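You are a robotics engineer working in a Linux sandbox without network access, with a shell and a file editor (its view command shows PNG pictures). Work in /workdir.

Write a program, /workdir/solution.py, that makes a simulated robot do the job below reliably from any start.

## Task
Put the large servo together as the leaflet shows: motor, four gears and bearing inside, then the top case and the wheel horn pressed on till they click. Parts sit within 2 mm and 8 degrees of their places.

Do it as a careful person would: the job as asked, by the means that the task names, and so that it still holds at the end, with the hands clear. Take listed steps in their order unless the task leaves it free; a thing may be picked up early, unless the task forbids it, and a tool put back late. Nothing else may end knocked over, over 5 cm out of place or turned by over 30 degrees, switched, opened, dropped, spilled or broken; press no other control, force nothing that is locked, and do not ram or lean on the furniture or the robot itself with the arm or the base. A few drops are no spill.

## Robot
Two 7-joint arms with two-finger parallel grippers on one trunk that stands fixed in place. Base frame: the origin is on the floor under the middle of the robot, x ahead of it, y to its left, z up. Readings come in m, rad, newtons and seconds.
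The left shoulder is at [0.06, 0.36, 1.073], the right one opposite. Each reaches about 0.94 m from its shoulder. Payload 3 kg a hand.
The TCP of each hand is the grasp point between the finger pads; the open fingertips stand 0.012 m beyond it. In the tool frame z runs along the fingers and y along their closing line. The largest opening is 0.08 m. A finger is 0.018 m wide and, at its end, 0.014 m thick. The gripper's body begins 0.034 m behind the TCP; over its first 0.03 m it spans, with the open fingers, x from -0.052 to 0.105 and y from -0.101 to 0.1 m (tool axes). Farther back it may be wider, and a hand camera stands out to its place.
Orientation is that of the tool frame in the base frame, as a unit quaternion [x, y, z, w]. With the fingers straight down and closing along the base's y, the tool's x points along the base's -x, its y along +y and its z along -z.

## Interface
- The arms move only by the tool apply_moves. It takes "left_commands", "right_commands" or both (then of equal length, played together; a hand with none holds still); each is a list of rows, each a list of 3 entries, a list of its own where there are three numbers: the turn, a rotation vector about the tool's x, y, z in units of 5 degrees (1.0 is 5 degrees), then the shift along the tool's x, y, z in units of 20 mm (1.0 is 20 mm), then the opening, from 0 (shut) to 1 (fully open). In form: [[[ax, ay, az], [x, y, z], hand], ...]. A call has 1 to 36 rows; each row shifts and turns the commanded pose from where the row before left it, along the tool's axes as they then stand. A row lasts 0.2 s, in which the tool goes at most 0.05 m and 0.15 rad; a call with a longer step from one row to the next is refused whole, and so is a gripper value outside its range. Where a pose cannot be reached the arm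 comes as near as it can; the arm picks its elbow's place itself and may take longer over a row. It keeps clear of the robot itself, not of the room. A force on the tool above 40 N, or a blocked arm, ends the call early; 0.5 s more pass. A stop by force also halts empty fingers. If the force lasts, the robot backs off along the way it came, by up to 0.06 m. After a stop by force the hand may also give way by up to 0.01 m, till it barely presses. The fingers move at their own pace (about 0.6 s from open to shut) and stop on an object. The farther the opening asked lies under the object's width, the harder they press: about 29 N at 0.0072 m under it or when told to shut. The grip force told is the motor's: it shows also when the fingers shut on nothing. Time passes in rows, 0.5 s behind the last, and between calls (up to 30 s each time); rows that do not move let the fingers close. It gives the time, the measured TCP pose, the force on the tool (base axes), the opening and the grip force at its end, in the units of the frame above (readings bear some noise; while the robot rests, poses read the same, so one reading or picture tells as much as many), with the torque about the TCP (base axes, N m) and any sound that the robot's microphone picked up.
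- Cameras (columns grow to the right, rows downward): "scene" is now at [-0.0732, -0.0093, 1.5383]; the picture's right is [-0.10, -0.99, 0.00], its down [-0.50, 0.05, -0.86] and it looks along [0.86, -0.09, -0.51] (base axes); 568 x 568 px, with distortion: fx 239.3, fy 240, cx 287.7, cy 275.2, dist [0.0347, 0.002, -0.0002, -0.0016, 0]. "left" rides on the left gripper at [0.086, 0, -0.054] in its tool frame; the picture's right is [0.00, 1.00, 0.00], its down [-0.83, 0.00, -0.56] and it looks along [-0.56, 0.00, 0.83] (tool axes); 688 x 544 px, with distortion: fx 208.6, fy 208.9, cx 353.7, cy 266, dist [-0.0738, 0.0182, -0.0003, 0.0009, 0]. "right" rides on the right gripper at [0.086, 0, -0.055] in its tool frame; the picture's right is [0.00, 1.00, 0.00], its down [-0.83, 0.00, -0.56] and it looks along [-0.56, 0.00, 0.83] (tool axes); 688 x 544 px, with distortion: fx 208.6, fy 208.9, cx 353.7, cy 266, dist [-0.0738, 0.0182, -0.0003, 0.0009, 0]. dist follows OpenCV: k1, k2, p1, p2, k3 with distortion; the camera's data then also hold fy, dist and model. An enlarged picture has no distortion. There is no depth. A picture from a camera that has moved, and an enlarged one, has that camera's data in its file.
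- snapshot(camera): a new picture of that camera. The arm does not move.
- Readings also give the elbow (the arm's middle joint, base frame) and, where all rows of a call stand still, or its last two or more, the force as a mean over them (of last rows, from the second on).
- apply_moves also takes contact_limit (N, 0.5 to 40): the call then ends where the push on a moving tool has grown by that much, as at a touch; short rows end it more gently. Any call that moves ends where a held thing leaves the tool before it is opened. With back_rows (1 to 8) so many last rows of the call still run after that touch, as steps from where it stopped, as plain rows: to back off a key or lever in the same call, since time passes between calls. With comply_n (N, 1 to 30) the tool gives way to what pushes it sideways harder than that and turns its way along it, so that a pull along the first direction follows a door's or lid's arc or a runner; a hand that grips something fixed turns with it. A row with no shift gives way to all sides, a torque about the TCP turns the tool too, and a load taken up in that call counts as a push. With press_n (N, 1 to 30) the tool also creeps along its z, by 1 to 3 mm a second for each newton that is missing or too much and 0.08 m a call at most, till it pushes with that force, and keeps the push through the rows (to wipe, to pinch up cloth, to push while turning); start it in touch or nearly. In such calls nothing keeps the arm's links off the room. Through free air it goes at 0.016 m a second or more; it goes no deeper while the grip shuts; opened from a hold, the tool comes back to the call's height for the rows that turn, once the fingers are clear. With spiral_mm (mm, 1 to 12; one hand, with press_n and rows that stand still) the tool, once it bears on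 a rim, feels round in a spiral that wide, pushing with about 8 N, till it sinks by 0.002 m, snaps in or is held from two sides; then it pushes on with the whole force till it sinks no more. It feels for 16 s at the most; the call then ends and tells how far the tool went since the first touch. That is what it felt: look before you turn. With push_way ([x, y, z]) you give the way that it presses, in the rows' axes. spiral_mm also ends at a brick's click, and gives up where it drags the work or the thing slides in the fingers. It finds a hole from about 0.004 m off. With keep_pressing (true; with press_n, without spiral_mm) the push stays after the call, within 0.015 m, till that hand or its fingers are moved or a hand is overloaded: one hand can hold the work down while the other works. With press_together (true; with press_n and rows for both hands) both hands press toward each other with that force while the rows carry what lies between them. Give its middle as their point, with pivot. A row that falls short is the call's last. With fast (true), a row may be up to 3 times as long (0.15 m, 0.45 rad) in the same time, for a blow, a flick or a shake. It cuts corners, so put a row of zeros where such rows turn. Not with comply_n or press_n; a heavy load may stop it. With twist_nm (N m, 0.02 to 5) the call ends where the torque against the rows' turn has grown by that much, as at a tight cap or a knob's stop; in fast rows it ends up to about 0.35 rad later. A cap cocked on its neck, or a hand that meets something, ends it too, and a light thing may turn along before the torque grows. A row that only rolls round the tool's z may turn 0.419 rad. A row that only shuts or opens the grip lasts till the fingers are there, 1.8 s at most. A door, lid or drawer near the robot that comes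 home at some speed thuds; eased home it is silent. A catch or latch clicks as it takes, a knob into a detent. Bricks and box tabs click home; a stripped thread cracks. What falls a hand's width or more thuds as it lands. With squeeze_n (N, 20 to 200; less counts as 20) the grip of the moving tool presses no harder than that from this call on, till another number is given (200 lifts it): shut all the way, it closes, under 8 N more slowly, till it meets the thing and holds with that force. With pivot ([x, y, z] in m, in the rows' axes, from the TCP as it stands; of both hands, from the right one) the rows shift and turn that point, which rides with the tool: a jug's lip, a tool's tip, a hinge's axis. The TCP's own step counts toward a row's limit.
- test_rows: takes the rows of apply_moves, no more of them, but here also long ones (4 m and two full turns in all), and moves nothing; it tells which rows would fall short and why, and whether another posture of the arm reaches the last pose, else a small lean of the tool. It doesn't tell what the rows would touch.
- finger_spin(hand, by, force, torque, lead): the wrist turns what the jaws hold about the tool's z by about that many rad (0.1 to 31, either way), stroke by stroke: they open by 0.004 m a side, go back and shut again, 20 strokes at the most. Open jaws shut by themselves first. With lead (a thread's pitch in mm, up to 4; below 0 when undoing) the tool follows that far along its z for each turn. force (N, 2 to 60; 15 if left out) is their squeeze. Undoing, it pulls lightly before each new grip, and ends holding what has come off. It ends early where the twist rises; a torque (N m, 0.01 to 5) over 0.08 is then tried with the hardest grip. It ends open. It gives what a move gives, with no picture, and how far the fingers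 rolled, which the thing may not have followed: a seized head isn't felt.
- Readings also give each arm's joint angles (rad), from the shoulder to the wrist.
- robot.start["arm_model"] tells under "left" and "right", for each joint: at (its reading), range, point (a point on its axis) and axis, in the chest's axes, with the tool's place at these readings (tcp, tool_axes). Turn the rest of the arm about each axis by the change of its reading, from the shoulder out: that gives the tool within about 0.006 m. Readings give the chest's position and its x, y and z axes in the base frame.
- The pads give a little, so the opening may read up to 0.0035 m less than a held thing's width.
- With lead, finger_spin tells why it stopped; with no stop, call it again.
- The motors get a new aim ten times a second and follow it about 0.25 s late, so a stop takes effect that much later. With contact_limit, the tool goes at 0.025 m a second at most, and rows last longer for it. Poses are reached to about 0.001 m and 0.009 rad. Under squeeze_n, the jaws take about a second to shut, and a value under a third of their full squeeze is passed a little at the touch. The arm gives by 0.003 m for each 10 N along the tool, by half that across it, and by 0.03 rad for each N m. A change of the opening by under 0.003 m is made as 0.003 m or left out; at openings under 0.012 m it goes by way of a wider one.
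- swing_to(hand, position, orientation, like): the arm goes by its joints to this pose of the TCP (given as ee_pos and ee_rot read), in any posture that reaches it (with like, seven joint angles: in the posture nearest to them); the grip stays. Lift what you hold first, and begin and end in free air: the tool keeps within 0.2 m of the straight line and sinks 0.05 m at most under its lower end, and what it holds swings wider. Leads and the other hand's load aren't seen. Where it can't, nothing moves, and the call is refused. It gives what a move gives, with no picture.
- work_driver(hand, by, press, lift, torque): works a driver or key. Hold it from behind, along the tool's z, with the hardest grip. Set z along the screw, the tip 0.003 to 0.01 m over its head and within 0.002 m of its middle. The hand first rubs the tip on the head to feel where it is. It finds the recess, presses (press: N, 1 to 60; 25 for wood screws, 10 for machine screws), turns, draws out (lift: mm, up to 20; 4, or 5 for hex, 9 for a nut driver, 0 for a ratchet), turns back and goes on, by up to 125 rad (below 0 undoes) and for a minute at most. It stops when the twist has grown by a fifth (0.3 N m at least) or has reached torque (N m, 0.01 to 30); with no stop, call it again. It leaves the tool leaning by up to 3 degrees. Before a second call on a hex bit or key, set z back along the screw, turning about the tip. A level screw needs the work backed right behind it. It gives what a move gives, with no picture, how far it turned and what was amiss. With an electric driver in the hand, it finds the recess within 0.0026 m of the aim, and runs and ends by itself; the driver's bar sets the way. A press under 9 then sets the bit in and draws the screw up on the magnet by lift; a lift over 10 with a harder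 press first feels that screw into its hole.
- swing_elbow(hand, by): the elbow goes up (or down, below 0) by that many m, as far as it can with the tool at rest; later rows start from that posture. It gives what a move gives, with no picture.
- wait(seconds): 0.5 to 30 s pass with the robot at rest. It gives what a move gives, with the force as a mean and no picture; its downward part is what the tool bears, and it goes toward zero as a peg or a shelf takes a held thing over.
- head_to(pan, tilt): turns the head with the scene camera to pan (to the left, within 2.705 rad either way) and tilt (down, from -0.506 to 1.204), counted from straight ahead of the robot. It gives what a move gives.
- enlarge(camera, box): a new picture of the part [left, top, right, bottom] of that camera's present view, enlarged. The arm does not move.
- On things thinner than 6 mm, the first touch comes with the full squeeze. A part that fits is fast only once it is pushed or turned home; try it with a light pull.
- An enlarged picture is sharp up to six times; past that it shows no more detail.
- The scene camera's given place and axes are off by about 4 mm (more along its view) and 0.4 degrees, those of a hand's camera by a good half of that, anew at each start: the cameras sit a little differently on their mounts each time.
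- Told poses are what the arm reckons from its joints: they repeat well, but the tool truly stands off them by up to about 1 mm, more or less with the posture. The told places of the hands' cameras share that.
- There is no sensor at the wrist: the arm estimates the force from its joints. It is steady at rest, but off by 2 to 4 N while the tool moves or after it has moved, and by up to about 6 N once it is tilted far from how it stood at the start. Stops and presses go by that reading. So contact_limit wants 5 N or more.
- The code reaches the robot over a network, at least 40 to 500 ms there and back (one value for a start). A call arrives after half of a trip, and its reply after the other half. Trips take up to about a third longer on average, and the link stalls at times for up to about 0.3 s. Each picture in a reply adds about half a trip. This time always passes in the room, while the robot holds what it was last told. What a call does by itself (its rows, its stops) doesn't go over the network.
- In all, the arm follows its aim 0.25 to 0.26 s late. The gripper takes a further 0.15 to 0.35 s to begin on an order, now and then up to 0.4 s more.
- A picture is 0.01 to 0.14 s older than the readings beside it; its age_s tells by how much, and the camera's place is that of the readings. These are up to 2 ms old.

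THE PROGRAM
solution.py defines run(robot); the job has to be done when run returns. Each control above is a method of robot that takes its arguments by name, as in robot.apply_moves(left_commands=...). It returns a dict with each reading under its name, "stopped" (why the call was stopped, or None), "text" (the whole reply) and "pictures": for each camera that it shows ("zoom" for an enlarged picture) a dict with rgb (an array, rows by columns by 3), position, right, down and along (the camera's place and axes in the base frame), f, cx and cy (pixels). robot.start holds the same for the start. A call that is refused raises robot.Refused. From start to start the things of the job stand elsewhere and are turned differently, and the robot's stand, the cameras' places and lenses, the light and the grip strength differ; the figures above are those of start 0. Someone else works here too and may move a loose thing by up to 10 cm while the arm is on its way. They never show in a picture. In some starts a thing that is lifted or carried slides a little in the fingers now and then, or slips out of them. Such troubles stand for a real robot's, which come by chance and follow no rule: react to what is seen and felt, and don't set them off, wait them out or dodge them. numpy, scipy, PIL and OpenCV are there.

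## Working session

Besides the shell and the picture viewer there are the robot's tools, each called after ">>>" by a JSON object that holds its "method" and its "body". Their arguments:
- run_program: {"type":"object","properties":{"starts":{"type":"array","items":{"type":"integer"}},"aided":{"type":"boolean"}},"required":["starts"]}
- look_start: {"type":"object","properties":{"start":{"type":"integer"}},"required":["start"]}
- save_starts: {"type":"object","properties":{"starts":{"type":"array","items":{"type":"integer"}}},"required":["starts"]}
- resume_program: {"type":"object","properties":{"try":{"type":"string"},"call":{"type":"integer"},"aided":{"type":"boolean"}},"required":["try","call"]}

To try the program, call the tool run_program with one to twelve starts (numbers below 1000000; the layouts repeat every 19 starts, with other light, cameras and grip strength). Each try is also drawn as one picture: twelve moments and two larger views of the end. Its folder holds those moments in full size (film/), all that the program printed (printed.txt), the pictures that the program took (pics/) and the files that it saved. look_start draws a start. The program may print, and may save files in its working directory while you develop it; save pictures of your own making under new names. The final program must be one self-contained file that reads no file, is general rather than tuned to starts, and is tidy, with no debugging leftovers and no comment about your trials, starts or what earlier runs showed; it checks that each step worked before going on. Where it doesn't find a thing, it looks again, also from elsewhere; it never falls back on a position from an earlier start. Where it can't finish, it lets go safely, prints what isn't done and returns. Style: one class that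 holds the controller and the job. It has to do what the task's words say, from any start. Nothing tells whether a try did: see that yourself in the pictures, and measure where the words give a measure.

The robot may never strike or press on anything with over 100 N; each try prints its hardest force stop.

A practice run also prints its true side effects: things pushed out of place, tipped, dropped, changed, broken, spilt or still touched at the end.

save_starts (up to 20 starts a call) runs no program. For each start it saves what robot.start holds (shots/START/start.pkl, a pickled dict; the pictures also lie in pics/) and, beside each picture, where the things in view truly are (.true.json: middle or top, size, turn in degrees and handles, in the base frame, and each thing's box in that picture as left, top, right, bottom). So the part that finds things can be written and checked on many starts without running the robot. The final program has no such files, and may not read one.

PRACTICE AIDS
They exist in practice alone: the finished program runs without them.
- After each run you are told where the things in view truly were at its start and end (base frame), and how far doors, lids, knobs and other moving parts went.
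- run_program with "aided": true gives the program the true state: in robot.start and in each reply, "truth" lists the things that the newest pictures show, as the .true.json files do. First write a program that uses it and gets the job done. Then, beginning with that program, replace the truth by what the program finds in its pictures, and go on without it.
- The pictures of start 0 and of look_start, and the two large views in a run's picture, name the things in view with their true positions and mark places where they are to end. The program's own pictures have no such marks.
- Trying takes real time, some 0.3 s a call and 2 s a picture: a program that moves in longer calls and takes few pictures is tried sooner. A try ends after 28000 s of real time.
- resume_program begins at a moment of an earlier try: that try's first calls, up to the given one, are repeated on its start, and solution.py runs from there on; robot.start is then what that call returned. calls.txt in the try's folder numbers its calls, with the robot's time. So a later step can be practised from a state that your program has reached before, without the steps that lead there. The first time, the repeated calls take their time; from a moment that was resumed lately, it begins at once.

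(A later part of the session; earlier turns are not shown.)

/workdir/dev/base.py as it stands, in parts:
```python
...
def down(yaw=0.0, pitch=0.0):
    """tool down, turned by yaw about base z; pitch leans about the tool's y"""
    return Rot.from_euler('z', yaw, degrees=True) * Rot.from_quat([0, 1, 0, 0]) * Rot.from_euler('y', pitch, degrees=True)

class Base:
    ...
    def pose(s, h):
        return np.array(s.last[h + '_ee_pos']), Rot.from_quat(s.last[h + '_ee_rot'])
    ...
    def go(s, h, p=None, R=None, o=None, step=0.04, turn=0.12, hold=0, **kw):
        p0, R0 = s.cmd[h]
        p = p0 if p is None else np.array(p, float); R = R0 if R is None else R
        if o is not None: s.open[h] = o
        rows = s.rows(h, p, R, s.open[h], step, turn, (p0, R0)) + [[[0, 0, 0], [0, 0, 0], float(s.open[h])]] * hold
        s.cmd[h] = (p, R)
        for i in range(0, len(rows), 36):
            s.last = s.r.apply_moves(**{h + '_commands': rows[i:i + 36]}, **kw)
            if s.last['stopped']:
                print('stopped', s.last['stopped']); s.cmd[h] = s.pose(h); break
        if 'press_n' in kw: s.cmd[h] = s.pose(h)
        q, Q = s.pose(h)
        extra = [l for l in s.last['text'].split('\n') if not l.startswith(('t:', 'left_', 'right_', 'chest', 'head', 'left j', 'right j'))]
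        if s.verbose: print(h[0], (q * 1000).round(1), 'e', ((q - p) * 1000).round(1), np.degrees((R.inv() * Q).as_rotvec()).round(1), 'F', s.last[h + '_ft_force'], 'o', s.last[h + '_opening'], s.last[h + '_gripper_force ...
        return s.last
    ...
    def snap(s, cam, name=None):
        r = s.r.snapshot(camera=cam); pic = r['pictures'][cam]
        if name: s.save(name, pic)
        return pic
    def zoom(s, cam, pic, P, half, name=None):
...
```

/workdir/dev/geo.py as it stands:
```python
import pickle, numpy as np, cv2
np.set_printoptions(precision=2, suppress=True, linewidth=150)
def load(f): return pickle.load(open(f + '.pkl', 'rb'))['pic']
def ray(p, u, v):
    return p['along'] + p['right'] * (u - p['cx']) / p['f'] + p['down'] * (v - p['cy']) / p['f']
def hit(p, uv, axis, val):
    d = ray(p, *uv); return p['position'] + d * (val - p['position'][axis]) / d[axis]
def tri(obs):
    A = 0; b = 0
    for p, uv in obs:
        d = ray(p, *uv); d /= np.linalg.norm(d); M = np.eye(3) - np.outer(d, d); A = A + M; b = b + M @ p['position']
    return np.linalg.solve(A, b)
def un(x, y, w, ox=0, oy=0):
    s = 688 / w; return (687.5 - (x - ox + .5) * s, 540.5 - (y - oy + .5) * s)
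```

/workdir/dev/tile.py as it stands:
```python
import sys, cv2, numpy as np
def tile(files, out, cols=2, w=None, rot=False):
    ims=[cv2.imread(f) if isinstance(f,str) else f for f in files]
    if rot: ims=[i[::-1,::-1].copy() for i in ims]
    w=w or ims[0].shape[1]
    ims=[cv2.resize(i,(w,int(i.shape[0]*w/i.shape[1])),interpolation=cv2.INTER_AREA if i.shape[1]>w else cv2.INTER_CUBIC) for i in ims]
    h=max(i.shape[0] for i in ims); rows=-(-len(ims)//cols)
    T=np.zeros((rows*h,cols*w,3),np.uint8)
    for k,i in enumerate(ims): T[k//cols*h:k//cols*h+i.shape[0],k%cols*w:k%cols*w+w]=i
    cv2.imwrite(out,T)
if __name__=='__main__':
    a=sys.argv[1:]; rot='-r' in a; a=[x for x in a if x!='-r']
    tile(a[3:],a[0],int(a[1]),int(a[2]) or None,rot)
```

>>> {"method": "run_program", "body": {"starts": [0]}}

```text
start 0: the program ran to its end; ended at 25 s after 27 calls; force stops 0; side effects: none; picture: runs/006_start0/film.png
truly, at the start (base frame, m): servo motor middle [0.647, 0.082, 0.767], turned 14.0 degrees; nylon gear middle [0.815, 0.175, 0.766], turned -90.0 degrees; brass gear middle [0.705, 0.09, 0.766], turned -90.0 degrees; alloy gear middle [0.815, 0.085, 0.767], turned -90.0 degrees; output gear middle [0.705, 0.18, 0.774], turned -90.0 degrees; ball bearing middle [0.705, -0.155, 0.764], turned -90.0 degrees; servo top case middle [0.637, -0.309, 0.77], turned -89.0 degrees; wheel horn middle [0.699, -0.273, 0.759], turned 45.0 degrees; canopy polish bottle middle [0.715, 0.32, 0.789], turned -90.0 degrees; gear grease jar middle [0.64, 0.32, 0.769], turned -90.0 degrees; bearing oil bottle middle [0.79, 0.32, 0.78], turned -90.0 degrees; red towel middle [0.73, 0.487, 0.763], its own corners [[0.682, 0.47, 0.745], [0.672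, 0.405, 0.746], [0.792, 0.502, 0.745], [0.777, 0.589, 0.752]], 21% lying open; servo building board middle [0.755, -0.04, 0.754], turned -90.0 degrees; lower servo case middle [0.775, -0.04, 0.783], turned -90.0 degrees; caddy middle [0.745, 0.485, 0.756], turned -90.0 degrees; folded teal t-shirt middle [0.688, -0.485, 0.771], turned -89.0 degrees
truly, at the end (base frame, m): servo motor middle [0.647, 0.082, 0.767], turned 14.0 degrees; nylon gear middle [0.815, 0.175, 0.766], turned -90.0 degrees; brass gear middle [0.705, 0.09, 0.766], turned -90.0 degrees; alloy gear middle [0.815, 0.085, 0.767], turned -90.0 degrees; output gear middle [0.705, 0.18, 0.774], turned -90.0 degrees; ball bearing middle [0.705, -0.155, 0.764], turned -90.0 degrees; servo top case middle [0.637, -0.309, 0.77], turned -89.0 degrees; wheel horn middle [0.699, -0.273, 0.759], turned 45.0 degrees; lower servo case middle [0.775, -0.04, 0.783], turned -90.0 degrees; servo building board middle [0.755, -0.04, 0.754], turned -90.0 degrees; servo leaflet middle [1.039, -0.03, 0.873], turned -92.0 degrees; folded teal t-shirt middle [0.688, -0.485, 0.771], turned -89.0 degrees; bearing oil bottle middle [0.79, 0.32, 0.78], turned -90.0 degrees; canopy polish bottle middle [0.715, 0.32, 0.789], turned -90.0 degrees; folded teal t-shirt middle [0.697, -0.492, 0.75], turned -91.0 degrees; gear grease jar middle [0.64, 0.32, 0.769], turned -90.0 degrees
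0 left hand would fall short: row 14 (row 14: the arm is stretched; short by 0.017 m and 0.052 rad; no clear posture reaches the last pose from here; it does with the tool turned by [0.0, -0.524, 0.0] rad about the base axes)
l [769.2 -26.6 869.8] e [-5.8 13.4  9.8] [-0.2 -0.  -3.6] F [-1.9, 0.0, -0.6] o 0.0799 0.2 left hand out of reach, approached as far as the arm can: row 14 (row 14: the arm is stretched; short by 0.018 m and 0.052 rad)
[0.431, 1.306, 0.236, 0.487, -0.234, 1.358, -0.963]
l [769.1 -26.6 869.5] e [-5.9 13.4  9.5] [-0.2 -0.  -3.6] F [-2.0, 0.2, -0.3] o 0.0799 0.1
l [769.1 -26.6 869.5] e [-6.2 13.4  9.5] [-0.2 -0.  -3.6] F [-2.0, 0.2, -0.4] o 0.0799 0.1
l [769.1 -26.6 869.7] e [-6.5 13.4  9.7] [-0.2 -0.  -3.6] F [-1.8, -0.2, 1.7] o 0.0799 0.0
l [769.5 -25.4 868.8] e [-6.4 14.6  8.8] [-0.2 -0.  -3.6] F [-1.4, 0.5, -0.7] o 0.0799 0.0
l [769.4 -25.8 869.3] e [-6.8 14.2  9.3] [-0.2 -0.  -3.6] F [-1.5, -1.2, 1.6] o 0.0799 0.2
l [769.7 -25.6 869. ] e [-6.2 14.4  9. ] [-0.2 -0.  -3.6] F [-2.2, -1.3, 1.1] o 0.0799 0.1
l [769.3 -26.3 869.3] e [-6.3 13.7  9.3] [-0.2 -0.  -3.6] F [-1.1, -0.4, -0.1] o 0.0799 0.1
l [769.4 -26.4 868.8] e [-5.9 13.6  8.8] [-0.2 -0.  -3.6] F [-2.0, -0.5, 1.2] o 0.0799 0.1
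l [768.3 -26.5 869.4] e [-6.7 13.5  9.4] [-0.2 -0.  -3.6] F [-2.5, 0.2, -0.5] o 0.0799 0.0
l [768.3 -26.5 869.3] e [-6.4 13.5  9.3] [-0.2 -0.  -3.6] F [-2.8, 0.0, -0.3] o 0.0799 0.1
l [768.3 -26.5 869.2] e [-6.4 13.2  9.2] [-0.2 -0.  -3.6] F [-2.7, 0.1, -0.2] o 0.0799 0.2
l [768.3 -26.5 869.3] e [-6.4 12.9  9.3] [-0.2 -0.  -3.6] F [-2.8, 0.1, -0.3] o 0.0799 0.0
l [768.4 -25.3 869.3] e [-6.3 13.8  9.3] [-0.2 -0.  -3.6] F [-1.8, -0.8, 1.0] o 0.0799 0.1
l [768.4 -25.4 869.1] e [-6.3 13.4  9.1] [-0.2 -0.  -3.6] F [-1.7, -0.8, 0.9] o 0.0799 0.1
l [768.4 -25.3 869.2] e [-6.3 13.8  9.2] [-0.2 -0.  -3.6] F [-1.9, -0.8, 0.9] o 0.0799 0.1
l [768.1 -26.4 869. ] e [-6.6 13.   9. ] [-0.2 -0.  -3.6] F [-1.8, -0.4, 0.8] o 0.0799 0.1
l [768.2 -26.2 869.2] e [-6.5 13.5  9.2] [-0.2 -0.  -3.6] F [-1.7, -0.3, 0.9] o 0.0799 0.1
l [768.2 -26.2 869.2] e [-6.5 13.8  9.2] [-0.2 -0.  -3.6] F [-1.8, -0.3, 0.8] o 0.0799 0.0
l [767.9 -26.2 863.6] e [-6.8 13.8  8.6] [-0.2 -0.  -3.6] F [-0.9, -1.2, 0.5] o 0.0799 0.0
l [768.8 -26.1 859.2] e [-5.9 13.9  9.2] [-0.2 -0.  -3.6] F [-0.5, 0.7, -2.1] o 0.0799 0.0
l [768.5 -26.2 854.1] e [-6.2 13.8  9.1] [-0.2 -0.  -3.6] F [-0.8, -1.5, 0.9] o 0.0799 0.0
l [768.5 -26.3 849.3] e [-6.2 13.7  9.3] [-0.2 -0.  -3.6] F [-0.9, 0.0, -0.4] o 0.0799 0.1
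```

```bash
cd /workdir; cat > dev/e1.py <<'E'
def run(robot):
    b = Base(robot)
    def cam_at(h, C, R):
        b.go(h, np.array(C) - R.apply([0.086, 0, -0.054]), R)
    b.go('right', [0.55, -0.4, 1.0], down(0))
    b.go('left', [0.6, 0.1, 1.0], down(0), o=0.3)
    cam_at('right', [0.58, -0.25, 1.0], down(90, -50))
    p = b.snap('right', 'h_full'); b.zoom('right', p, [0.58, 0.1, 1.06], 80, 'hand')
    b.go('right', [0.5, -0.45, 1.05], down(0))
    b.go('left', [0.7, 0.1, 0.95], down(60, 10))
    b.verbose = True
    b.go('left', [0.775, -0.04, 0.86], down(120, 20))
    print(b.last['left_joint angles'])
    p = b.snap('left', 'far_full'); b.zoom('left', p, [0.775, -0.04, 0.79], 60, 'far')
    for d in [(0.4, 0, 0)] * 4 + [(-0.4, 0, 0)] * 4 + [(0, 0.4, 0)] * 3 + [(0, -.4, 0)] * 3 + [(0, 0, -4)] * 5:
        b.go('left', b.cmd['left'][0] + np.array(d) / 1000)
    b.go('left', hold=5)
E
cat dev/base.py dev/e1.py > solution.py
```

```text
(no output)
```

>>> {"method": "run_program", "body": {"starts": [0]}}

```text
start 0: the program ran to its end; ended at 35 s after 30 calls; force stops 0; side effects: none; picture: runs/007_start0/film.png
truly, at the start (base frame, m): servo motor middle [0.647, 0.082, 0.767], turned 14.0 degrees; nylon gear middle [0.815, 0.175, 0.766], turned -90.0 degrees; brass gear middle [0.705, 0.09, 0.766], turned -90.0 degrees; alloy gear middle [0.815, 0.085, 0.767], turned -90.0 degrees; output gear middle [0.705, 0.18, 0.774], turned -90.0 degrees; ball bearing middle [0.705, -0.155, 0.764], turned -90.0 degrees; servo top case middle [0.637, -0.309, 0.77], turned -89.0 degrees; wheel horn middle [0.699, -0.273, 0.759], turned 45.0 degrees; canopy polish bottle middle [0.715, 0.32, 0.789], turned -90.0 degrees; gear grease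 jar middle [0.64, 0.32, 0.769], turned -90.0 degrees; bearing oil bottle middle [0.79, 0.32, 0.78], turned -90.0 degrees; red towel middle [0.73, 0.487, 0.763], its own corners [[0.682, 0.47, 0.745], [0.672, 0.405, 0.746], [0.792, 0.502, 0.745], [0.777, 0.589, 0.752]], 21% lying open; servo building board middle [0.755, -0.04, 0.754], turned -90.0 degrees; lower servo case middle [0.775, -0.04, 0.783], turned -90.0 degrees; caddy middle [0.745, 0.485, 0.756], turned -90.0 degrees; folded teal t-shirt middle [0.688, -0.485, 0.771], turned -89.0 degrees
truly, at the end (base frame, m): servo motor middle [0.647, 0.082, 0.767], turned 14.0 degrees; nylon gear middle [0.815, 0.175, 0.766], turned -90.0 degrees; brass gear middle [0.705, 0.09, 0.766], turned -90.0 degrees; alloy gear middle [0.815, 0.085, 0.767], turned -90.0 degrees; output gear middle [0.705, 0.18, 0.774], turned -90.0 degrees; ball bearing middle [0.705, -0.155, 0.764], turned -90.0 degrees; servo top case middle [0.637, -0.309, 0.77], turned -89.0 degrees; wheel horn middle [0.699, -0.273, 0.759], turned 45.0 degrees; lower servo case middle [0.775, -0.04, 0.783], turned -90.0 degrees; servo building board middle [0.755, -0.04, 0.754], turned -90.0 degrees; servo leaflet middle [1.039, -0.03, 0.873], turned -92.0 degrees; folded teal t-shirt middle [0.688, -0.485, 0.771], turned -89.0 degrees; folded teal t-shirt middle [0.697, -0.492, 0.75], turned -91.0 degrees; bearing oil bottle middle [0.79, 0.32, 0.78], turned -90.0 degrees; canopy polish bottle middle [0.715, 0.32, 0.789], turned -90.0 degrees; gear grease jar middle [0.64, 0.32, 0.769], turned -90.0 degrees
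l [775.7 -38.3 860.4] e [0.7 1.7 0.4] [-0.4  0.2  0. ] F [-0.7, -1.0, 1.1] o 0.0245 0.0
[1.012, 1.276, -1.002, 1.084, 1.346, 1.059, 2.066]
l [775.5 -40.2 860.1] e [ 0.1 -0.2  0.1] [-0.4  0.2  0. ] F [-2.1, 0.5, 0.1] o 0.0245 0.1
l [775.5 -40.1 860.1] e [-0.3 -0.1  0.1] [-0.4  0.2  0. ] F [-2.1, 0.5, 0.1] o 0.0245 0.1
l [776.3 -40.4 859.9] e [ 0.1 -0.4 -0.1] [-0.4  0.2  0. ] F [-0.9, 0.8, 0.5] o 0.0245 0.1
l [776.3 -40.4 860. ] e [-0.3 -0.4  0. ] [-0.4  0.2  0. ] F [-1.0, 0.8, 0.5] o 0.0245 0.1
l [776.3 -40.4 860. ] e [ 0.1 -0.4  0. ] [-0.4  0.2  0. ] F [-1.0, 0.8, 0.4] o 0.0245 0.0
l [776.3 -40.4 860. ] e [ 0.5 -0.4  0. ] [-0.4  0.2  0. ] F [-1.0, 0.8, 0.5] o 0.0245 0.1
l [775.5 -40.2 860. ] e [ 0.1 -0.2  0. ] [-0.4  0.2  0. ] F [-0.4, -0.2, 0.2] o 0.0245 0.0
l [775.5 -40.2 860. ] e [ 0.5 -0.2  0. ] [-0.4  0.2  0. ] F [-0.3, -0.1, 0.1] o 0.0245 0.0
l [775.5 -40.2 860. ] e [ 0.5 -0.6  0. ] [-0.4  0.2  0. ] F [-0.3, -0.1, 0.1] o 0.0245 0.1
l [775.6 -39.  859.9] e [ 0.6  0.2 -0.1] [-0.4  0.2  0. ] F [1.3, -0.7, -0.4] o 0.0245 0.1
l [775.6 -39.  860. ] e [ 0.6 -0.2  0. ] [-0.4  0.2  0. ] F [1.2, -0.7, -0.3] o 0.0245 0.0
l [775.6 -39.  860. ] e [0.6 0.2 0. ] [-0.4  0.2  0. ] F [1.1, -0.7, -0.4] o 0.0245 0.1
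l [775.6 -39.  860. ] e [0.6 0.6 0. ] [-0.4  0.2  0. ] F [1.1, -0.7, -0.3] o 0.0245 0.0
l [775.3 -40.3 860.1] e [ 0.3 -0.3  0.1] [-0.4  0.2  0. ] F [0.8, -0.7, 0.3] o 0.0245 0.0
l [775.3 -40.2 855.7] e [ 0.3 -0.2 -0.3] [-0.2  0.1  0. ] F [-1.4, -0.8, 1.1] o 0.0245 0.1
l [775.5 -40.1 851.9] e [ 0.5 -0.1 -0.1] [-0.2  0.1  0. ] F [-2.7, -0.7, -0.5] o 0.0245 0.1
l [775.7 -40.2 847.2] e [ 0.7 -0.2 -0.8] [-0.4  0.2  0. ] F [-0.4, 0.2, 0.9] o 0.0245 0.1
l [775.4 -40.  843.1] e [ 0.4  0.  -0.9] [-0.4  0.2  0. ] F [-0.3, 0.8, 1.2] o 0.0245 0.1
l [775.2 -40.2 839. ] e [ 0.2 -0.2 -1. ] [-0.4  0.2  0. ] F [-0.8, -1.1, 3.2] o 0.0245 0.1
l [775.3 -40.2 839.2] e [ 0.3 -0.2 -0.8] [-0.4  0.2  0. ] F [-0.8, -1.0, 3.1] o 0.0245 0.2
```

```bash
cd /workdir/runs/007_start0; python3 ../../dev/tile.py /tmp/b.png 3 600 -r hand.png far_full.png far.png
```

```text
(no output)
```

View /tmp/b.png

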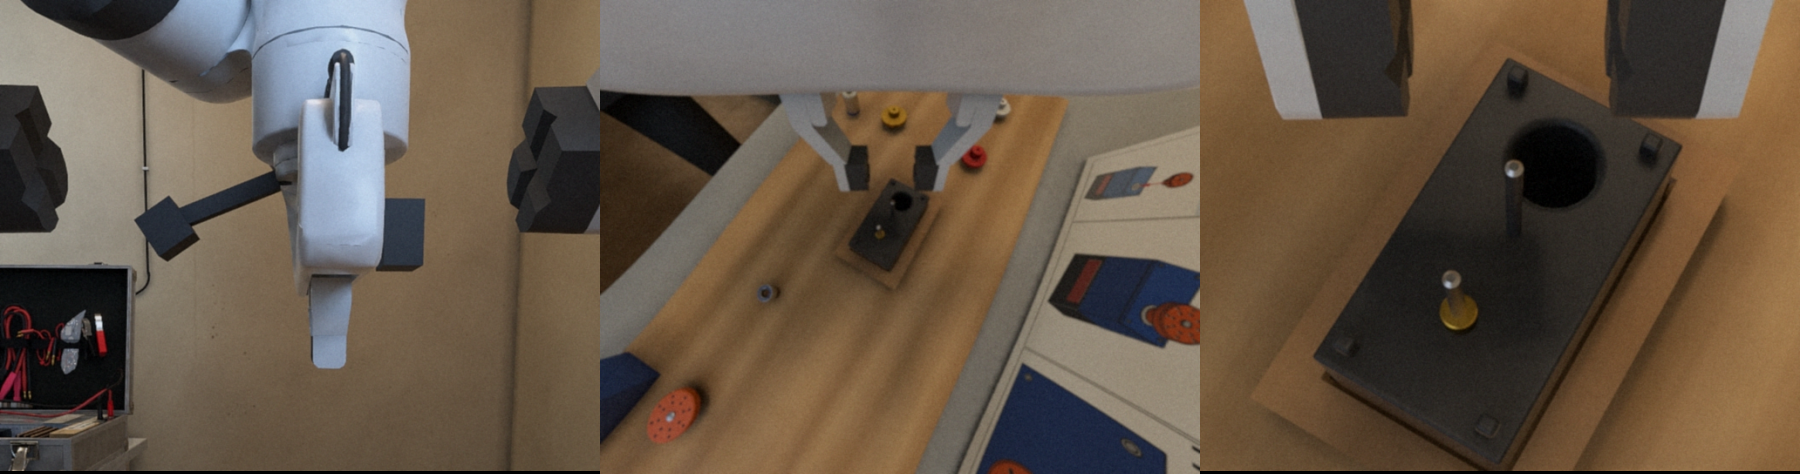

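```bash
cd /workdir; cat > /tmp/m.py <<'E'
import sys; sys.path.insert(0,'dev')
from geo import *
# (top view 004 tile coords, side view 005 tile coords), tiles 450 wide
off=dict(motor=(0,0),nylon=(450,0),brass=(900,0),alloy=(1350,0),output=(0,353),bearing=(450,353),horn=(900,353))
ctr=dict(motor=((216,100),(220,92)),nylon=((669,151),(673,154)),brass=((1120,146),(1122,147)),alloy=((1569,147),(1569,146)),output=((220,457),(219,454)),bearing=((659,517),(654,512)),horn=((1106,503),(1103,489)))
for n,(a,s) in ctr.items():
    A=load('runs/004_start0/'+n); S=load('runs/005_start0/'+n)
    print(n,tri([(A,un(*a,450,*off[n])),(S,un(*s,450,*off[n]))])*1000)
E
python3 /tmp/m.py
cat > dev/fit0.py <<'E'
import sys; sys.path.insert(0,'dev')
from geo import *
from tile import tile
def proj(p,P):
    d=np.atleast_2d(P)-p['position']; z=d@p['along']
    return np.c_[p['cx']+p['f']*(d@p['right'])/z,p['cy']+p['f']*(d@p['down'])/z]
def overlay(p,c,circ,scale=3,half=None):
    im=p['rgb'][...,::-1].astype(float); im=(255*(im/np.percentile(im,99.5)).clip(0,1)**0.8).astype(np.uint8)
    big=cv2.resize(im,None,fx=scale,fy=scale,interpolation=cv2.INTER_CUBIC)
    t=np.linspace(0,2*np.pi,48,endpoint=False); U=[]
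    for r,z in circ:
        uv=(proj(p,np.array(c)/1000+np.c_[r*np.cos(t),r*np.sin(t),z+0*t]/1000)+.5)*scale-.5; U.append(uv)
        for q in uv: cv2.circle(big,(int(q[0]*4),int(q[1]*4)),7,(0,255,0),-1,cv2.LINE_AA,2)
    U=np.vstack(U); m=(U.min(0)+U.max(0))/2; h=int((U.max(0)-U.min(0)).max()/2+30)
    return cv2.getRectSubPix(big,(2*h,2*h),tuple(m))[::-1,::-1].copy()
E
cat > /tmp/m.py <<'E'
import sys; sys.path.insert(0,'dev')
from fit0 import *
off=dict(motor=(0,0),nylon=(450,0),brass=(900,0),alloy=(1350,0),output=(0,353),bearing=(450,353),horn=(900,353))
ctr=dict(motor=((216,100),(220,92)),nylon=((669,151),(673,154)),brass=((1120,146),(1122,147)),alloy=((1569,147),(1569,146)),output=((220,457),(219,454)),bearing=((659,517),(654,512)),horn=((1106,503),(1103,489)))
M=dict(motor=[(3.6,0),(9,-5.5),(9,-26.5),(9,-29.5)],nylon=[(1.7,0),(5.4,0),(13.2,-6.5),(13.2,-11)],brass=[(1.7,0),(6.3,0),(15.3,-8),(15.3,-12)],alloy=[(1.7,0),(6.3,0),(14.2,-9),(14.2,-13)],output=[(4,-1),(5,-21),(14.2,-22),(14.2,-28)],bearing=[(6.2,0),(4.9,0),(7.5,-.7),(7.5,-7)],horn=[(13,0),(8.5,0),(17,-1),(17,-5),(8,-13)])
ims=[]
for n,(a,s) in ctr.items():
    A=load('runs/004_start0/'+n); S=load('runs/005_start0/'+n)
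    c=tri([(A,un(*a,450,*off[n])),(S,un(*s,450,*off[n]))])*1000
    ims+=[overlay(A,c,M[n]),overlay(S,c,M[n])]
tile(ims,'/tmp/a.png',4,440)
E
python3 /tmp/m.py
```

```text
motor [649.92  82.42 780.33]
nylon [817.47 175.73 768.59]
brass [706.41  90.32 770.67]
alloy [817.7   85.27 770.39]
output [707.03 180.45 786.48]
bearing [ 704.5  -152.85  767.19]
horn [ 699.13 -270.27  765.86]
```

View /tmp/a.png

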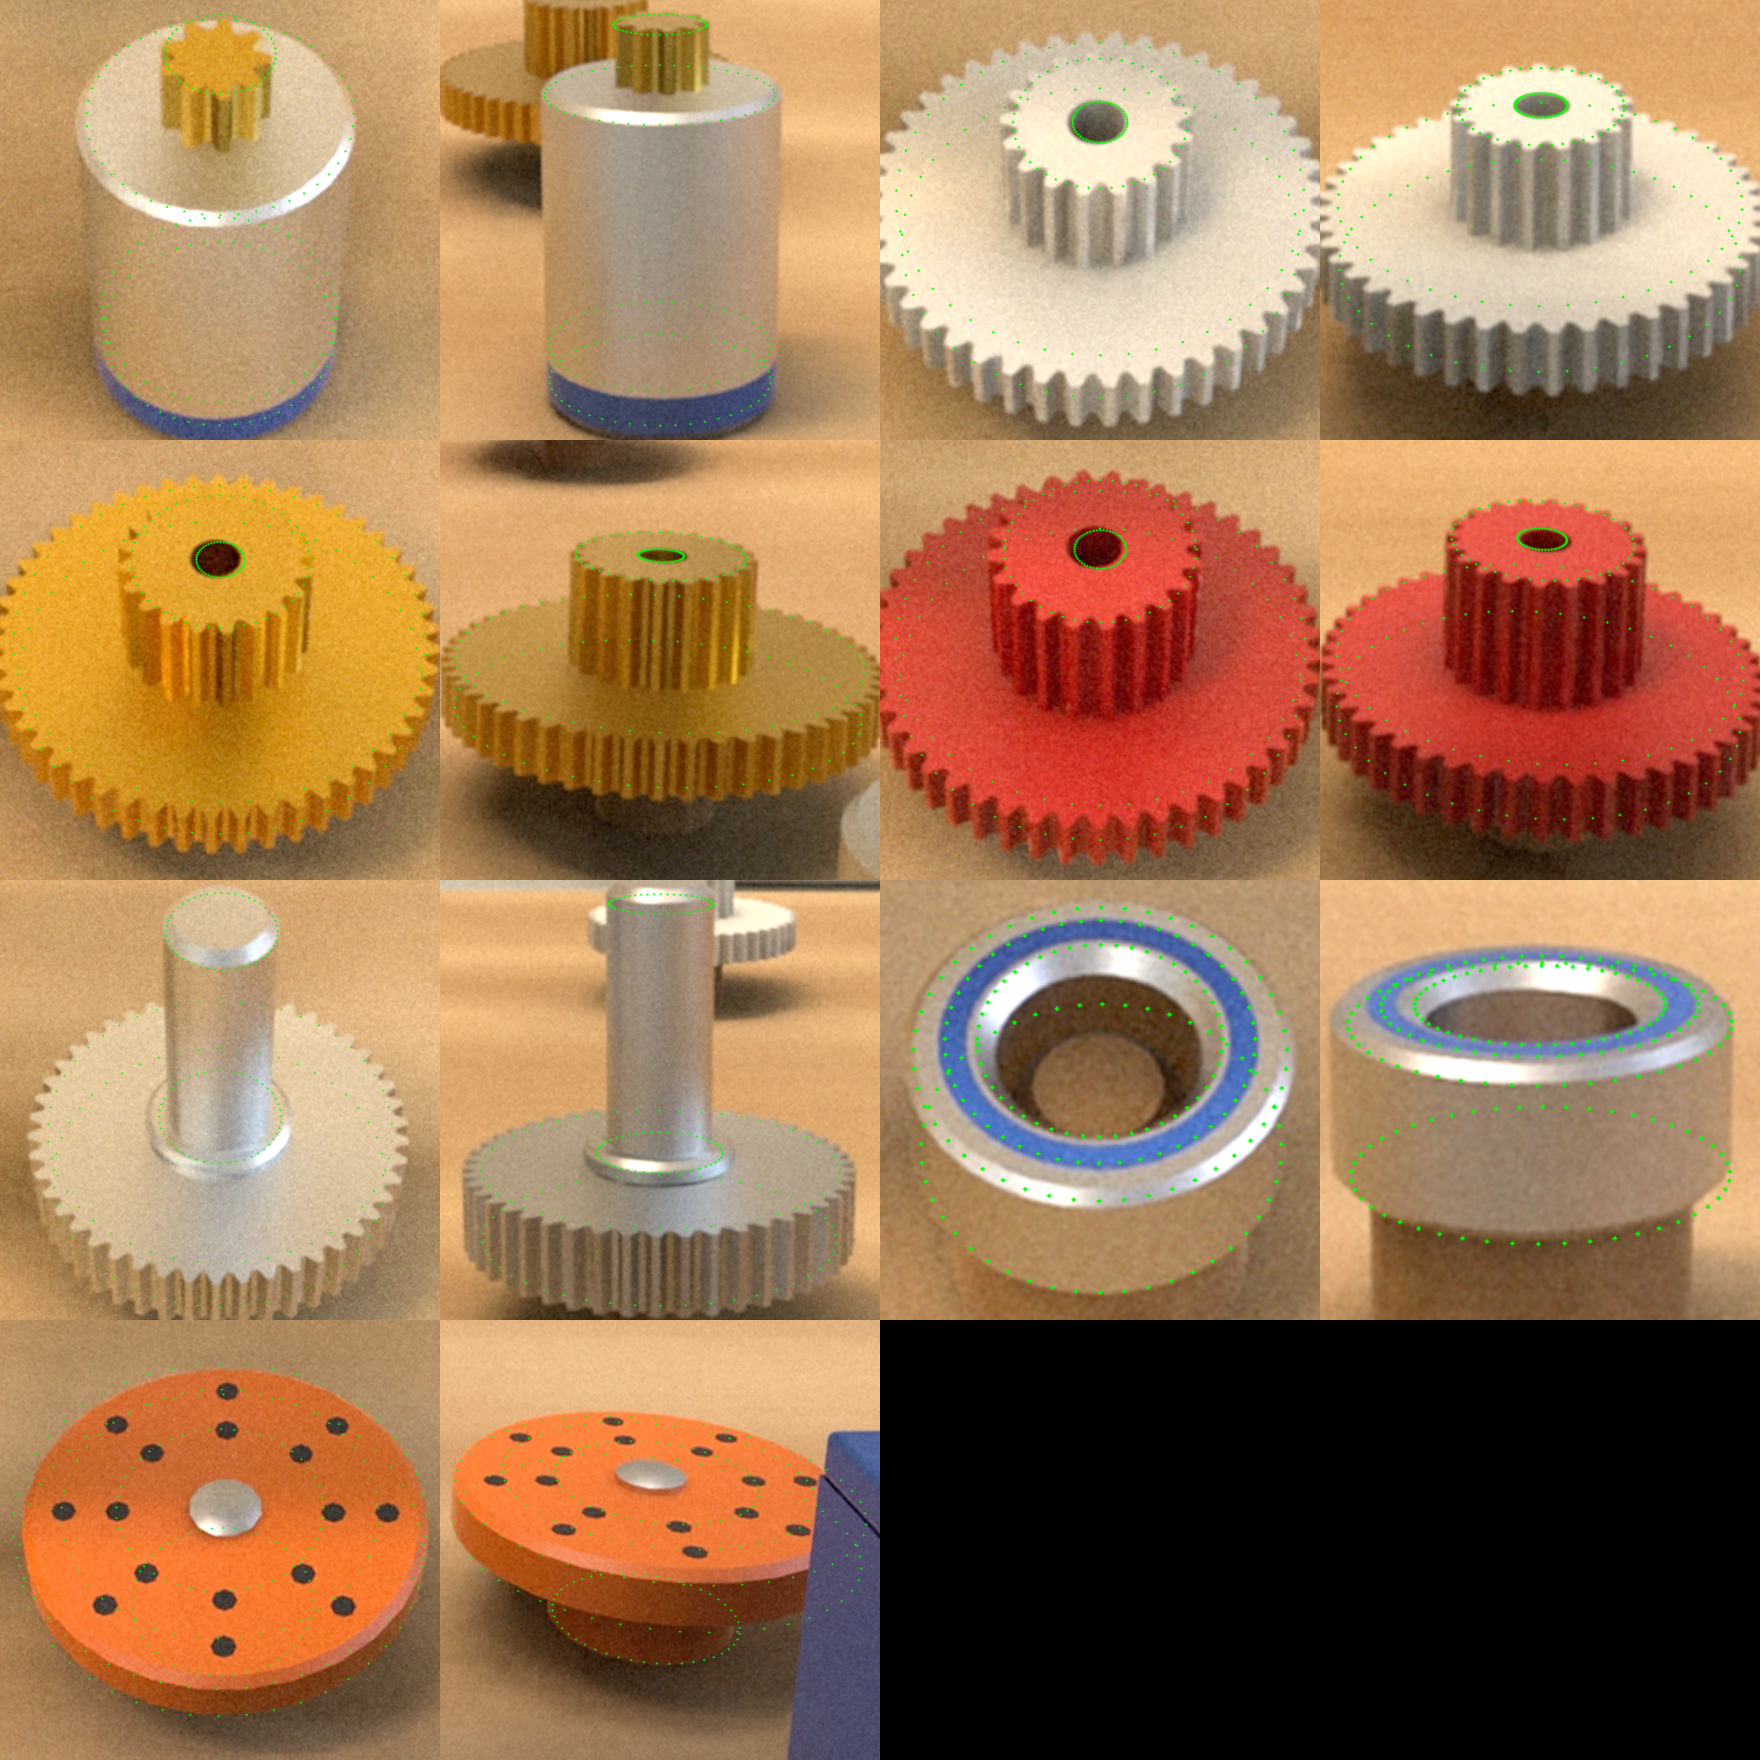

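```bash
cd /workdir; cat > dev/e1.py <<'E'
def run(robot):
    b = Base(robot)
    def cam_at(h, C, R):
        b.go(h, np.array(C) - R.apply([0.086, 0, -0.054]), R)
    cam_at('right', [0.56, -0.19, 0.85], down(35, -35))
    def obs(n, P):
        p = b.snap('right'); b.zoom('right', p, P, 30, n + '_r')
        p = b.snap('left'); b.zoom('left', p, P, 55, n + '_l')
    R = down(-65, -18); fw = np.array([np.cos(np.radians(-65)), np.sin(np.radians(-65)), 0])
    G = np.array([0.815, 0.175, 0.760]); off = np.array([0, 0, 0.0187]) - 0.0007 * fw
    b.go('left', G + off + [0, 0, 0.06], R, o=0.5)
    b.verbose = True
    b.go('left', G + off + [0, 0, 0.01], R, o=0.3)
    b.go('left', G + off, R, contact_limit=8)
    obs('pre', G + [0, 0, 0.008])
    b.go('left', o=0, hold=2)
    obs('grip', G + [0, 0, 0.008])
    b.go('left', G + off + [0, 0, 0.07], step=0.02)
    T = np.array([0.775, -0.036, 0.814])
    b.go('left', T + off + [0, 0, 0.006], step=0.03)
    b.go('left', T + off + [0, 0, 0.004])
    obs('above', T + [0, 0, 0.003])
    for d in [(0, 0), (1, 0), (-1, 0), (0, 1), (0, -1), (2, 0), (-2, 0), (0, 2), (0, -2)]:
        D = np.array([d[0], d[1], 0]) / 1000
        print('--', d); b.verbose = False
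        b.go('left', T + off + D + [0, 0, 0.003]); b.verbose = True
        b.go('left', T + off + D + [0, 0, -0.008], step=0.002, contact_limit=10); b.verbose = False
        b.go('left', b.cmd['left'][0] * [1, 1, 0] + [0, 0, (T + off)[2] + 0.003], step=0.005)
    obs('after', T + [0, 0, 0.003])
E
cat dev/base.py dev/e1.py > solution.py
```

```text
(no output)
```

>>> {"method": "run_program", "body": {"starts": [0]}}

```text
start 0: the program ran to its end; ended at 49 s after 51 calls; force stops 0; side effects: sv gear1 is still touched; picture: runs/008_start0/film.png
truly, at the start (base frame, m): servo motor middle [0.647, 0.082, 0.767], turned 14.0 degrees; nylon gear middle [0.815, 0.175, 0.766], turned -90.0 degrees; brass gear middle [0.705, 0.09, 0.766], turned -90.0 degrees; alloy gear middle [0.815, 0.085, 0.767], turned -90.0 degrees; output gear middle [0.705, 0.18, 0.774], turned -90.0 degrees; ball bearing middle [0.705, -0.155, 0.764], turned -90.0 degrees; servo top case middle [0.637, -0.309, 0.77], turned -89.0 degrees; wheel horn middle [0.699, -0.273, 0.759], turned 45.0 degrees; canopy polish bottle middle [0.715, 0.32, 0.789], turned -90.0 degrees; gear grease jar middle [0.64, 0.32, 0.769], turned -90.0 degrees; bearing oil bottle middle [0.79, 0.32, 0.78], turned -90.0 degrees; red towel middle [0.73, 0.487, 0.763], its own corners [[0.682, 0.47, 0.745], [0.672, 0.405, 0.746], [0.792, 0.502, 0.745], [0.777, 0.589, 0.752]], 21% lying open; servo building board middle [0.755, -0.04, 0.754], turned -90.0 degrees; lower servo case middle [0.775, -0.04, 0.783], turned -90.0 degrees; caddy middle [0.745, 0.485, 0.756], turned -90.0 degrees; folded teal t-shirt middle [0.688, -0.485, 0.771], turned -89.0 degrees
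truly, at the end (base frame, m): servo motor middle [0.647, 0.082, 0.767], turned 14.0 degrees; nylon gear middle [0.774, -0.037, 0.823], turned -89.0 degrees; brass gear middle [0.705, 0.09, 0.766], turned -90.0 degrees; alloy gear middle [0.815, 0.085, 0.767], turned -90.0 degrees; output gear middle [0.705, 0.18, 0.774], turned -90.0 degrees; ball bearing middle [0.705, -0.155, 0.764], turned -90.0 degrees; servo top case middle [0.637, -0.309, 0.77], turned -89.0 degrees; wheel horn middle [0.699, -0.273, 0.759], turned 45.0 degrees; lower servo case middle [0.774, -0.04, 0.783], turned -90.0 degrees; servo building board middle [0.755, -0.04, 0.754], turned -90.0 degrees; servo leaflet middle [1.039, -0.03, 0.873], turned -92.0 degrees; bearing oil bottle middle [0.79, 0.32, 0.78], turned -90.0 degrees; canopy polish bottle middle [0.715, 0.32, 0.789], turned -90.0 degrees; folded teal t-shirt middle [0.688, -0.485, 0.771], turned -89.0 degrees; folded teal t-shirt middle [0.697, -0.492, 0.75], turned -91.0 degrees; gear grease jar middle [0.64, 0.32, 0.769], turned -90.0 degrees
l [815.5 175.  789.3] e [ 0.8 -0.6  0.6] [-0.1  0.2 -0.3] F [-0.2, -0.4, 1.4] o 0.0241 0.0
l [814.3 175.2 778.8] e [-0.4 -0.4  0.1] [-0.1  0.3 -0.3] F [1.1, 0.6, 2.7] o 0.0241 0.0
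l [814.6 175.5 778.9] e [-0.1 -0.1  0.2] [0.  0.3 0.1] F [0.2, 0.1, 1.1] o 0.0083 29.4
l [814.7 175.4 848.3] e [-0.  -0.2 -0.4] [0.2 0.3 0.2] F [-1.5, 0.8, -1.4] o 0.0083 29.0
l [774.7 -35.1 837.6] e [-0.   0.3 -1.1] [-0.4  0.1  0.1] F [1.1, 1.7, 1.7] o 0.0083 29.6
l [774.6 -35.6 836. ] e [-0.1 -0.2 -0.7] [-0.2  0.   0.2] F [-1.3, 0.0, 2.4] o 0.0083 29.3
-- (0, 0)
l [775.  -35.5 824.2] e [ 0.3 -0.1 -0.5] [-0.4 -0.   0.3] F [-1.5, -0.6, 0.6] o 0.0083 28.8
-- (1, 0)
l [775.7 -34.8 824.7] e [-0.   0.6  0. ] [-0.4 -0.   0.3] F [-2.0, 0.6, 1.3] o 0.0083 29.3
-- (-1, 0)
l [773.5 -34.6 825.2] e [-0.2  0.8  0.5] [-0.   0.2  0. ] F [-0.9, -0.9, 1.7] o 0.0083 28.4
-- (0, 1)
l [774.1 -33.1 825.3] e [-0.6  1.3  0.6] [0.1 0.1 0. ] F [-0.6, -1.6, 2.1] o 0.0083 29.3
-- (0, -1)
l [774.3 -34.5 825.1] e [-0.4  1.9  0.4] [-0.   0.2  0. ] F [-1.6, -0.9, 1.2] o 0.0083 29.2
-- (2, 0)
stopped stopped in row 6 (left hand): the force on the tool changed by as much as was asked; the commanded pose now lies on the row's line, as far along as the tool got
l [776.5 -33.5 833. ] e [-0.2  1.9  8.3] [-0.2 -0.   0.1] F [-1.0, 0.5, 1.7] o 0.0083 29.5 stopped in row 6 (left hand): the force on the tool changed by as much as was asked; the commanded pose now lies on the row's line, as far along as the tool got
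-- (-2, 0)
l [772.5 -34.8 825.3] e [-0.2  0.6  0.6] [0. 0. 0.] F [-0.9, -0.5, 2.4] o 0.0083 29.0
-- (0, 2)
l [773.9 -32.7 824.9] e [-0.8  0.7  0.2] [0. 0. 0.] F [-1.6, -2.1, 1.8] o 0.0083 28.8
-- (0, -2)
l [773.6 -36.  825.1] e [-1.1  1.4  0.4] [0. 0. 0.] F [-0.5, -0.6, 1.4] o 0.0083 28.8
```

```bash
cd /workdir/runs/008_start0; cat printed.txt | cut -c1-150 | head -12; python3 ../../dev/tile.py /tmp/b.png 3 560 -r pre_l.png grip_l.png above_l.png above_r.png after_l.png after_r.png
```

```text
l [815.5 175.  789.3] e [ 0.8 -0.6  0.6] [-0.1  0.2 -0.3] F [-0.2, -0.4, 1.4] o 0.0241 0.0
l [814.3 175.2 778.8] e [-0.4 -0.4  0.1] [-0.1  0.3 -0.3] F [1.1, 0.6, 2.7] o 0.0241 0.0
l [814.6 175.5 778.9] e [-0.1 -0.1  0.2] [0.  0.3 0.1] F [0.2, 0.1, 1.1] o 0.0083 29.4
l [814.7 175.4 848.3] e [-0.  -0.2 -0.4] [0.2 0.3 0.2] F [-1.5, 0.8, -1.4] o 0.0083 29.0
l [774.7 -35.1 837.6] e [-0.   0.3 -1.1] [-0.4  0.1  0.1] F [1.1, 1.7, 1.7] o 0.0083 29.6
l [774.6 -35.6 836. ] e [-0.1 -0.2 -0.7] [-0.2  0.   0.2] F [-1.3, 0.0, 2.4] o 0.0083 29.3
-- (0, 0)
l [775.  -35.5 824.2] e [ 0.3 -0.1 -0.5] [-0.4 -0.   0.3] F [-1.5, -0.6, 0.6] o 0.0083 28.8
-- (1, 0)
l [775.7 -34.8 824.7] e [-0.   0.6  0. ] [-0.4 -0.   0.3] F [-2.0, 0.6, 1.3] o 0.0083 29.3
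-- (-1, 0)
l [773.5 -34.6 825.2] e [-0.2  0.8  0.5] [-0.   0.2  0. ] F [-0.9, -0.9, 1.7] o 0.0083 28.4
```

View /tmp/b.png

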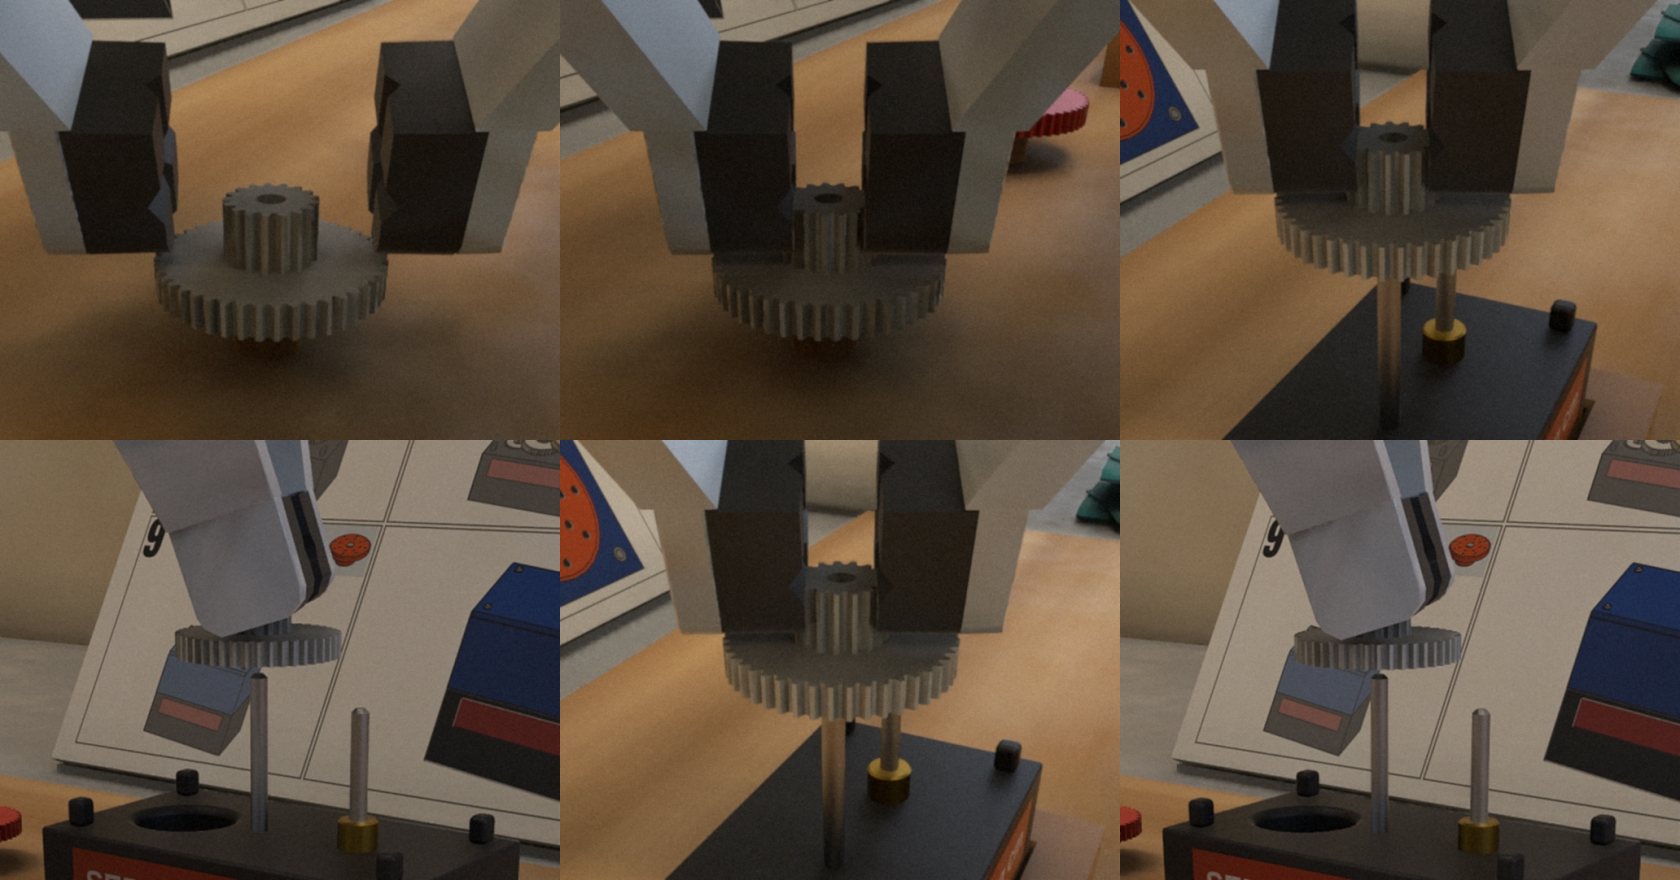

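```bash
cd /workdir; python3 - <<'E'
s=open('dev/base.py').read()
s=s.replace("print('stopped', s.last['stopped']); s.cmd[h] = s.pose(h); break","s.cmd[h] = s.pose(h); break")
s=s.replace("s.last[h + '_gripper_force'], *extra)","s.last[h + '_gripper_force'], *[e[:110] for e in extra])")
open('dev/base.py','w').write(s)
E
cat > dev/e1.py <<'E'
def run(robot):
    b = Base(robot); Z = np.array([0, 0, 1.0])
    def cam_at(h, C, R):
        b.go(h, np.array(C) - R.apply([0.086, 0, -0.054]), R)
    def obs(h, n, P, half=55):
        p = b.snap(h); b.zoom(h, p, P, half, n)
    def frame(psi, th):
        return down(psi, -th), np.array([np.cos(np.radians(psi)), np.sin(np.radians(psi)), 0])
    def do(h, n, G, T, psi0, psi1, th, tip, w, top, depth, half=55, press=None):
        print('==', n)
        R0, f0 = frame(psi0, th); R1, f1 = frame(psi1, th)
        G = np.array(G); T = np.array(T); up = Z * (tip + 0.0142)
        p = G + up - 0.0007 * f0; q = T + up - 0.0007 * f1
        b.go(h, p + 0.09 * Z, R0, o=min(1, (w + 0.02) / 0.08))
        b.go(h, p + 0.05 * Z); obs(h, n + '_hi', G + Z * tip, half)
        b.go(h, p + 0.025 * Z); obs(h, n + '_mid', G + Z * tip, half)
        b.verbose = True; b.go(h, p, contact_limit=8); obs(h, n + '_pre', G + Z * tip, half)
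        b.go(h, o=0, hold=2); b.verbose = False
        b.go(h, p * [1, 1, 0] + Z * (top + 0.008 + up[2]), step=0.02)
        b.go(h, q * [1, 1, 0] + Z * (top + 0.008 + up[2]), R1, step=0.03)
        obs(h, n + '_above', T * [1, 1, 0] + Z * (top), half + 20)
        b.go(h, q * [1, 1, 0] + Z * (top + 0.002 + up[2]))
        b.verbose = True
        b.go(h, q + Z * depth, step=0.003, contact_limit=10)
        if press:
            for i in range(press):
                b.go(h, b.cmd[h][0] - 0.001 * Z, hold=2)
                if b.last[h + '_ft_force'][2] > 33: break
            b.go(h, b.pose(h)[0])
        b.verbose = False
        b.go(h, o=(w + 0.005) / 0.08, hold=3)
        b.go(h, b.cmd[h][0] + 0.045 * Z, step=0.01)
        obs(h, n + '_done', T + Z * tip * (n != 'motor') + Z * 0.025 * (n == 'motor'), half + 10)
    b.go('right', [0.5, -0.4, 1.0])
    X, Y = 0.775, -0.04
    do('left', 'motor', [0.647, 0.082, 0.752], [X, Y + 0.0215, 0.761], -30, -70, 18, 0.017, 0.018, 0.815, 0.014)
    do('left', 'nylon', [0.815, 0.175, 0.760], [X, Y + 0.004, 0.786], -30, -70, 18, 0.0047, 0.011, 0.814, -0.002)
    do('left', 'brass', [0.705, 0.09, 0.760], [X, Y - 0.017, 0.791], -10, -75, 20, 0.0047, 0.013, 0.814, -0.002)
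    do('left', 'alloy', [0.815, 0.085, 0.760], [X, Y + 0.004, 0.797], -30, -70, 18, 0.0047, 0.013, 0.814, -0.002)
    do('left', 'output', [0.705, 0.18, 0.760], [X, Y - 0.017, 0.803], -10, -75, 20, 0.014, 0.008, 0.814, -0.002)
    b.go('left', [0.55, 0.35, 1.0], down(0))
    do('right', 'bearing', [0.705, -0.155, 0.760], [X, Y - 0.017, 0.810], 20, 70, 18, 0.001, 0.016, 0.831, -0.002)
    do('right', 'top', [0.637, -0.309, 0.752], [X, Y, 0.786], 91, 90, 18, 0.016, 0.042, 0.831, -0.002, 90, 14)
    do('right', 'horn', [0.699, -0.273, 0.752], [X, Y - 0.017, 0.822], 20, 40, 18, 0.003, 0.034, 0.831, -0.002, 55, 14)
E
cat dev/base.py dev/e1.py > solution.py
```

```text
(no output)
```

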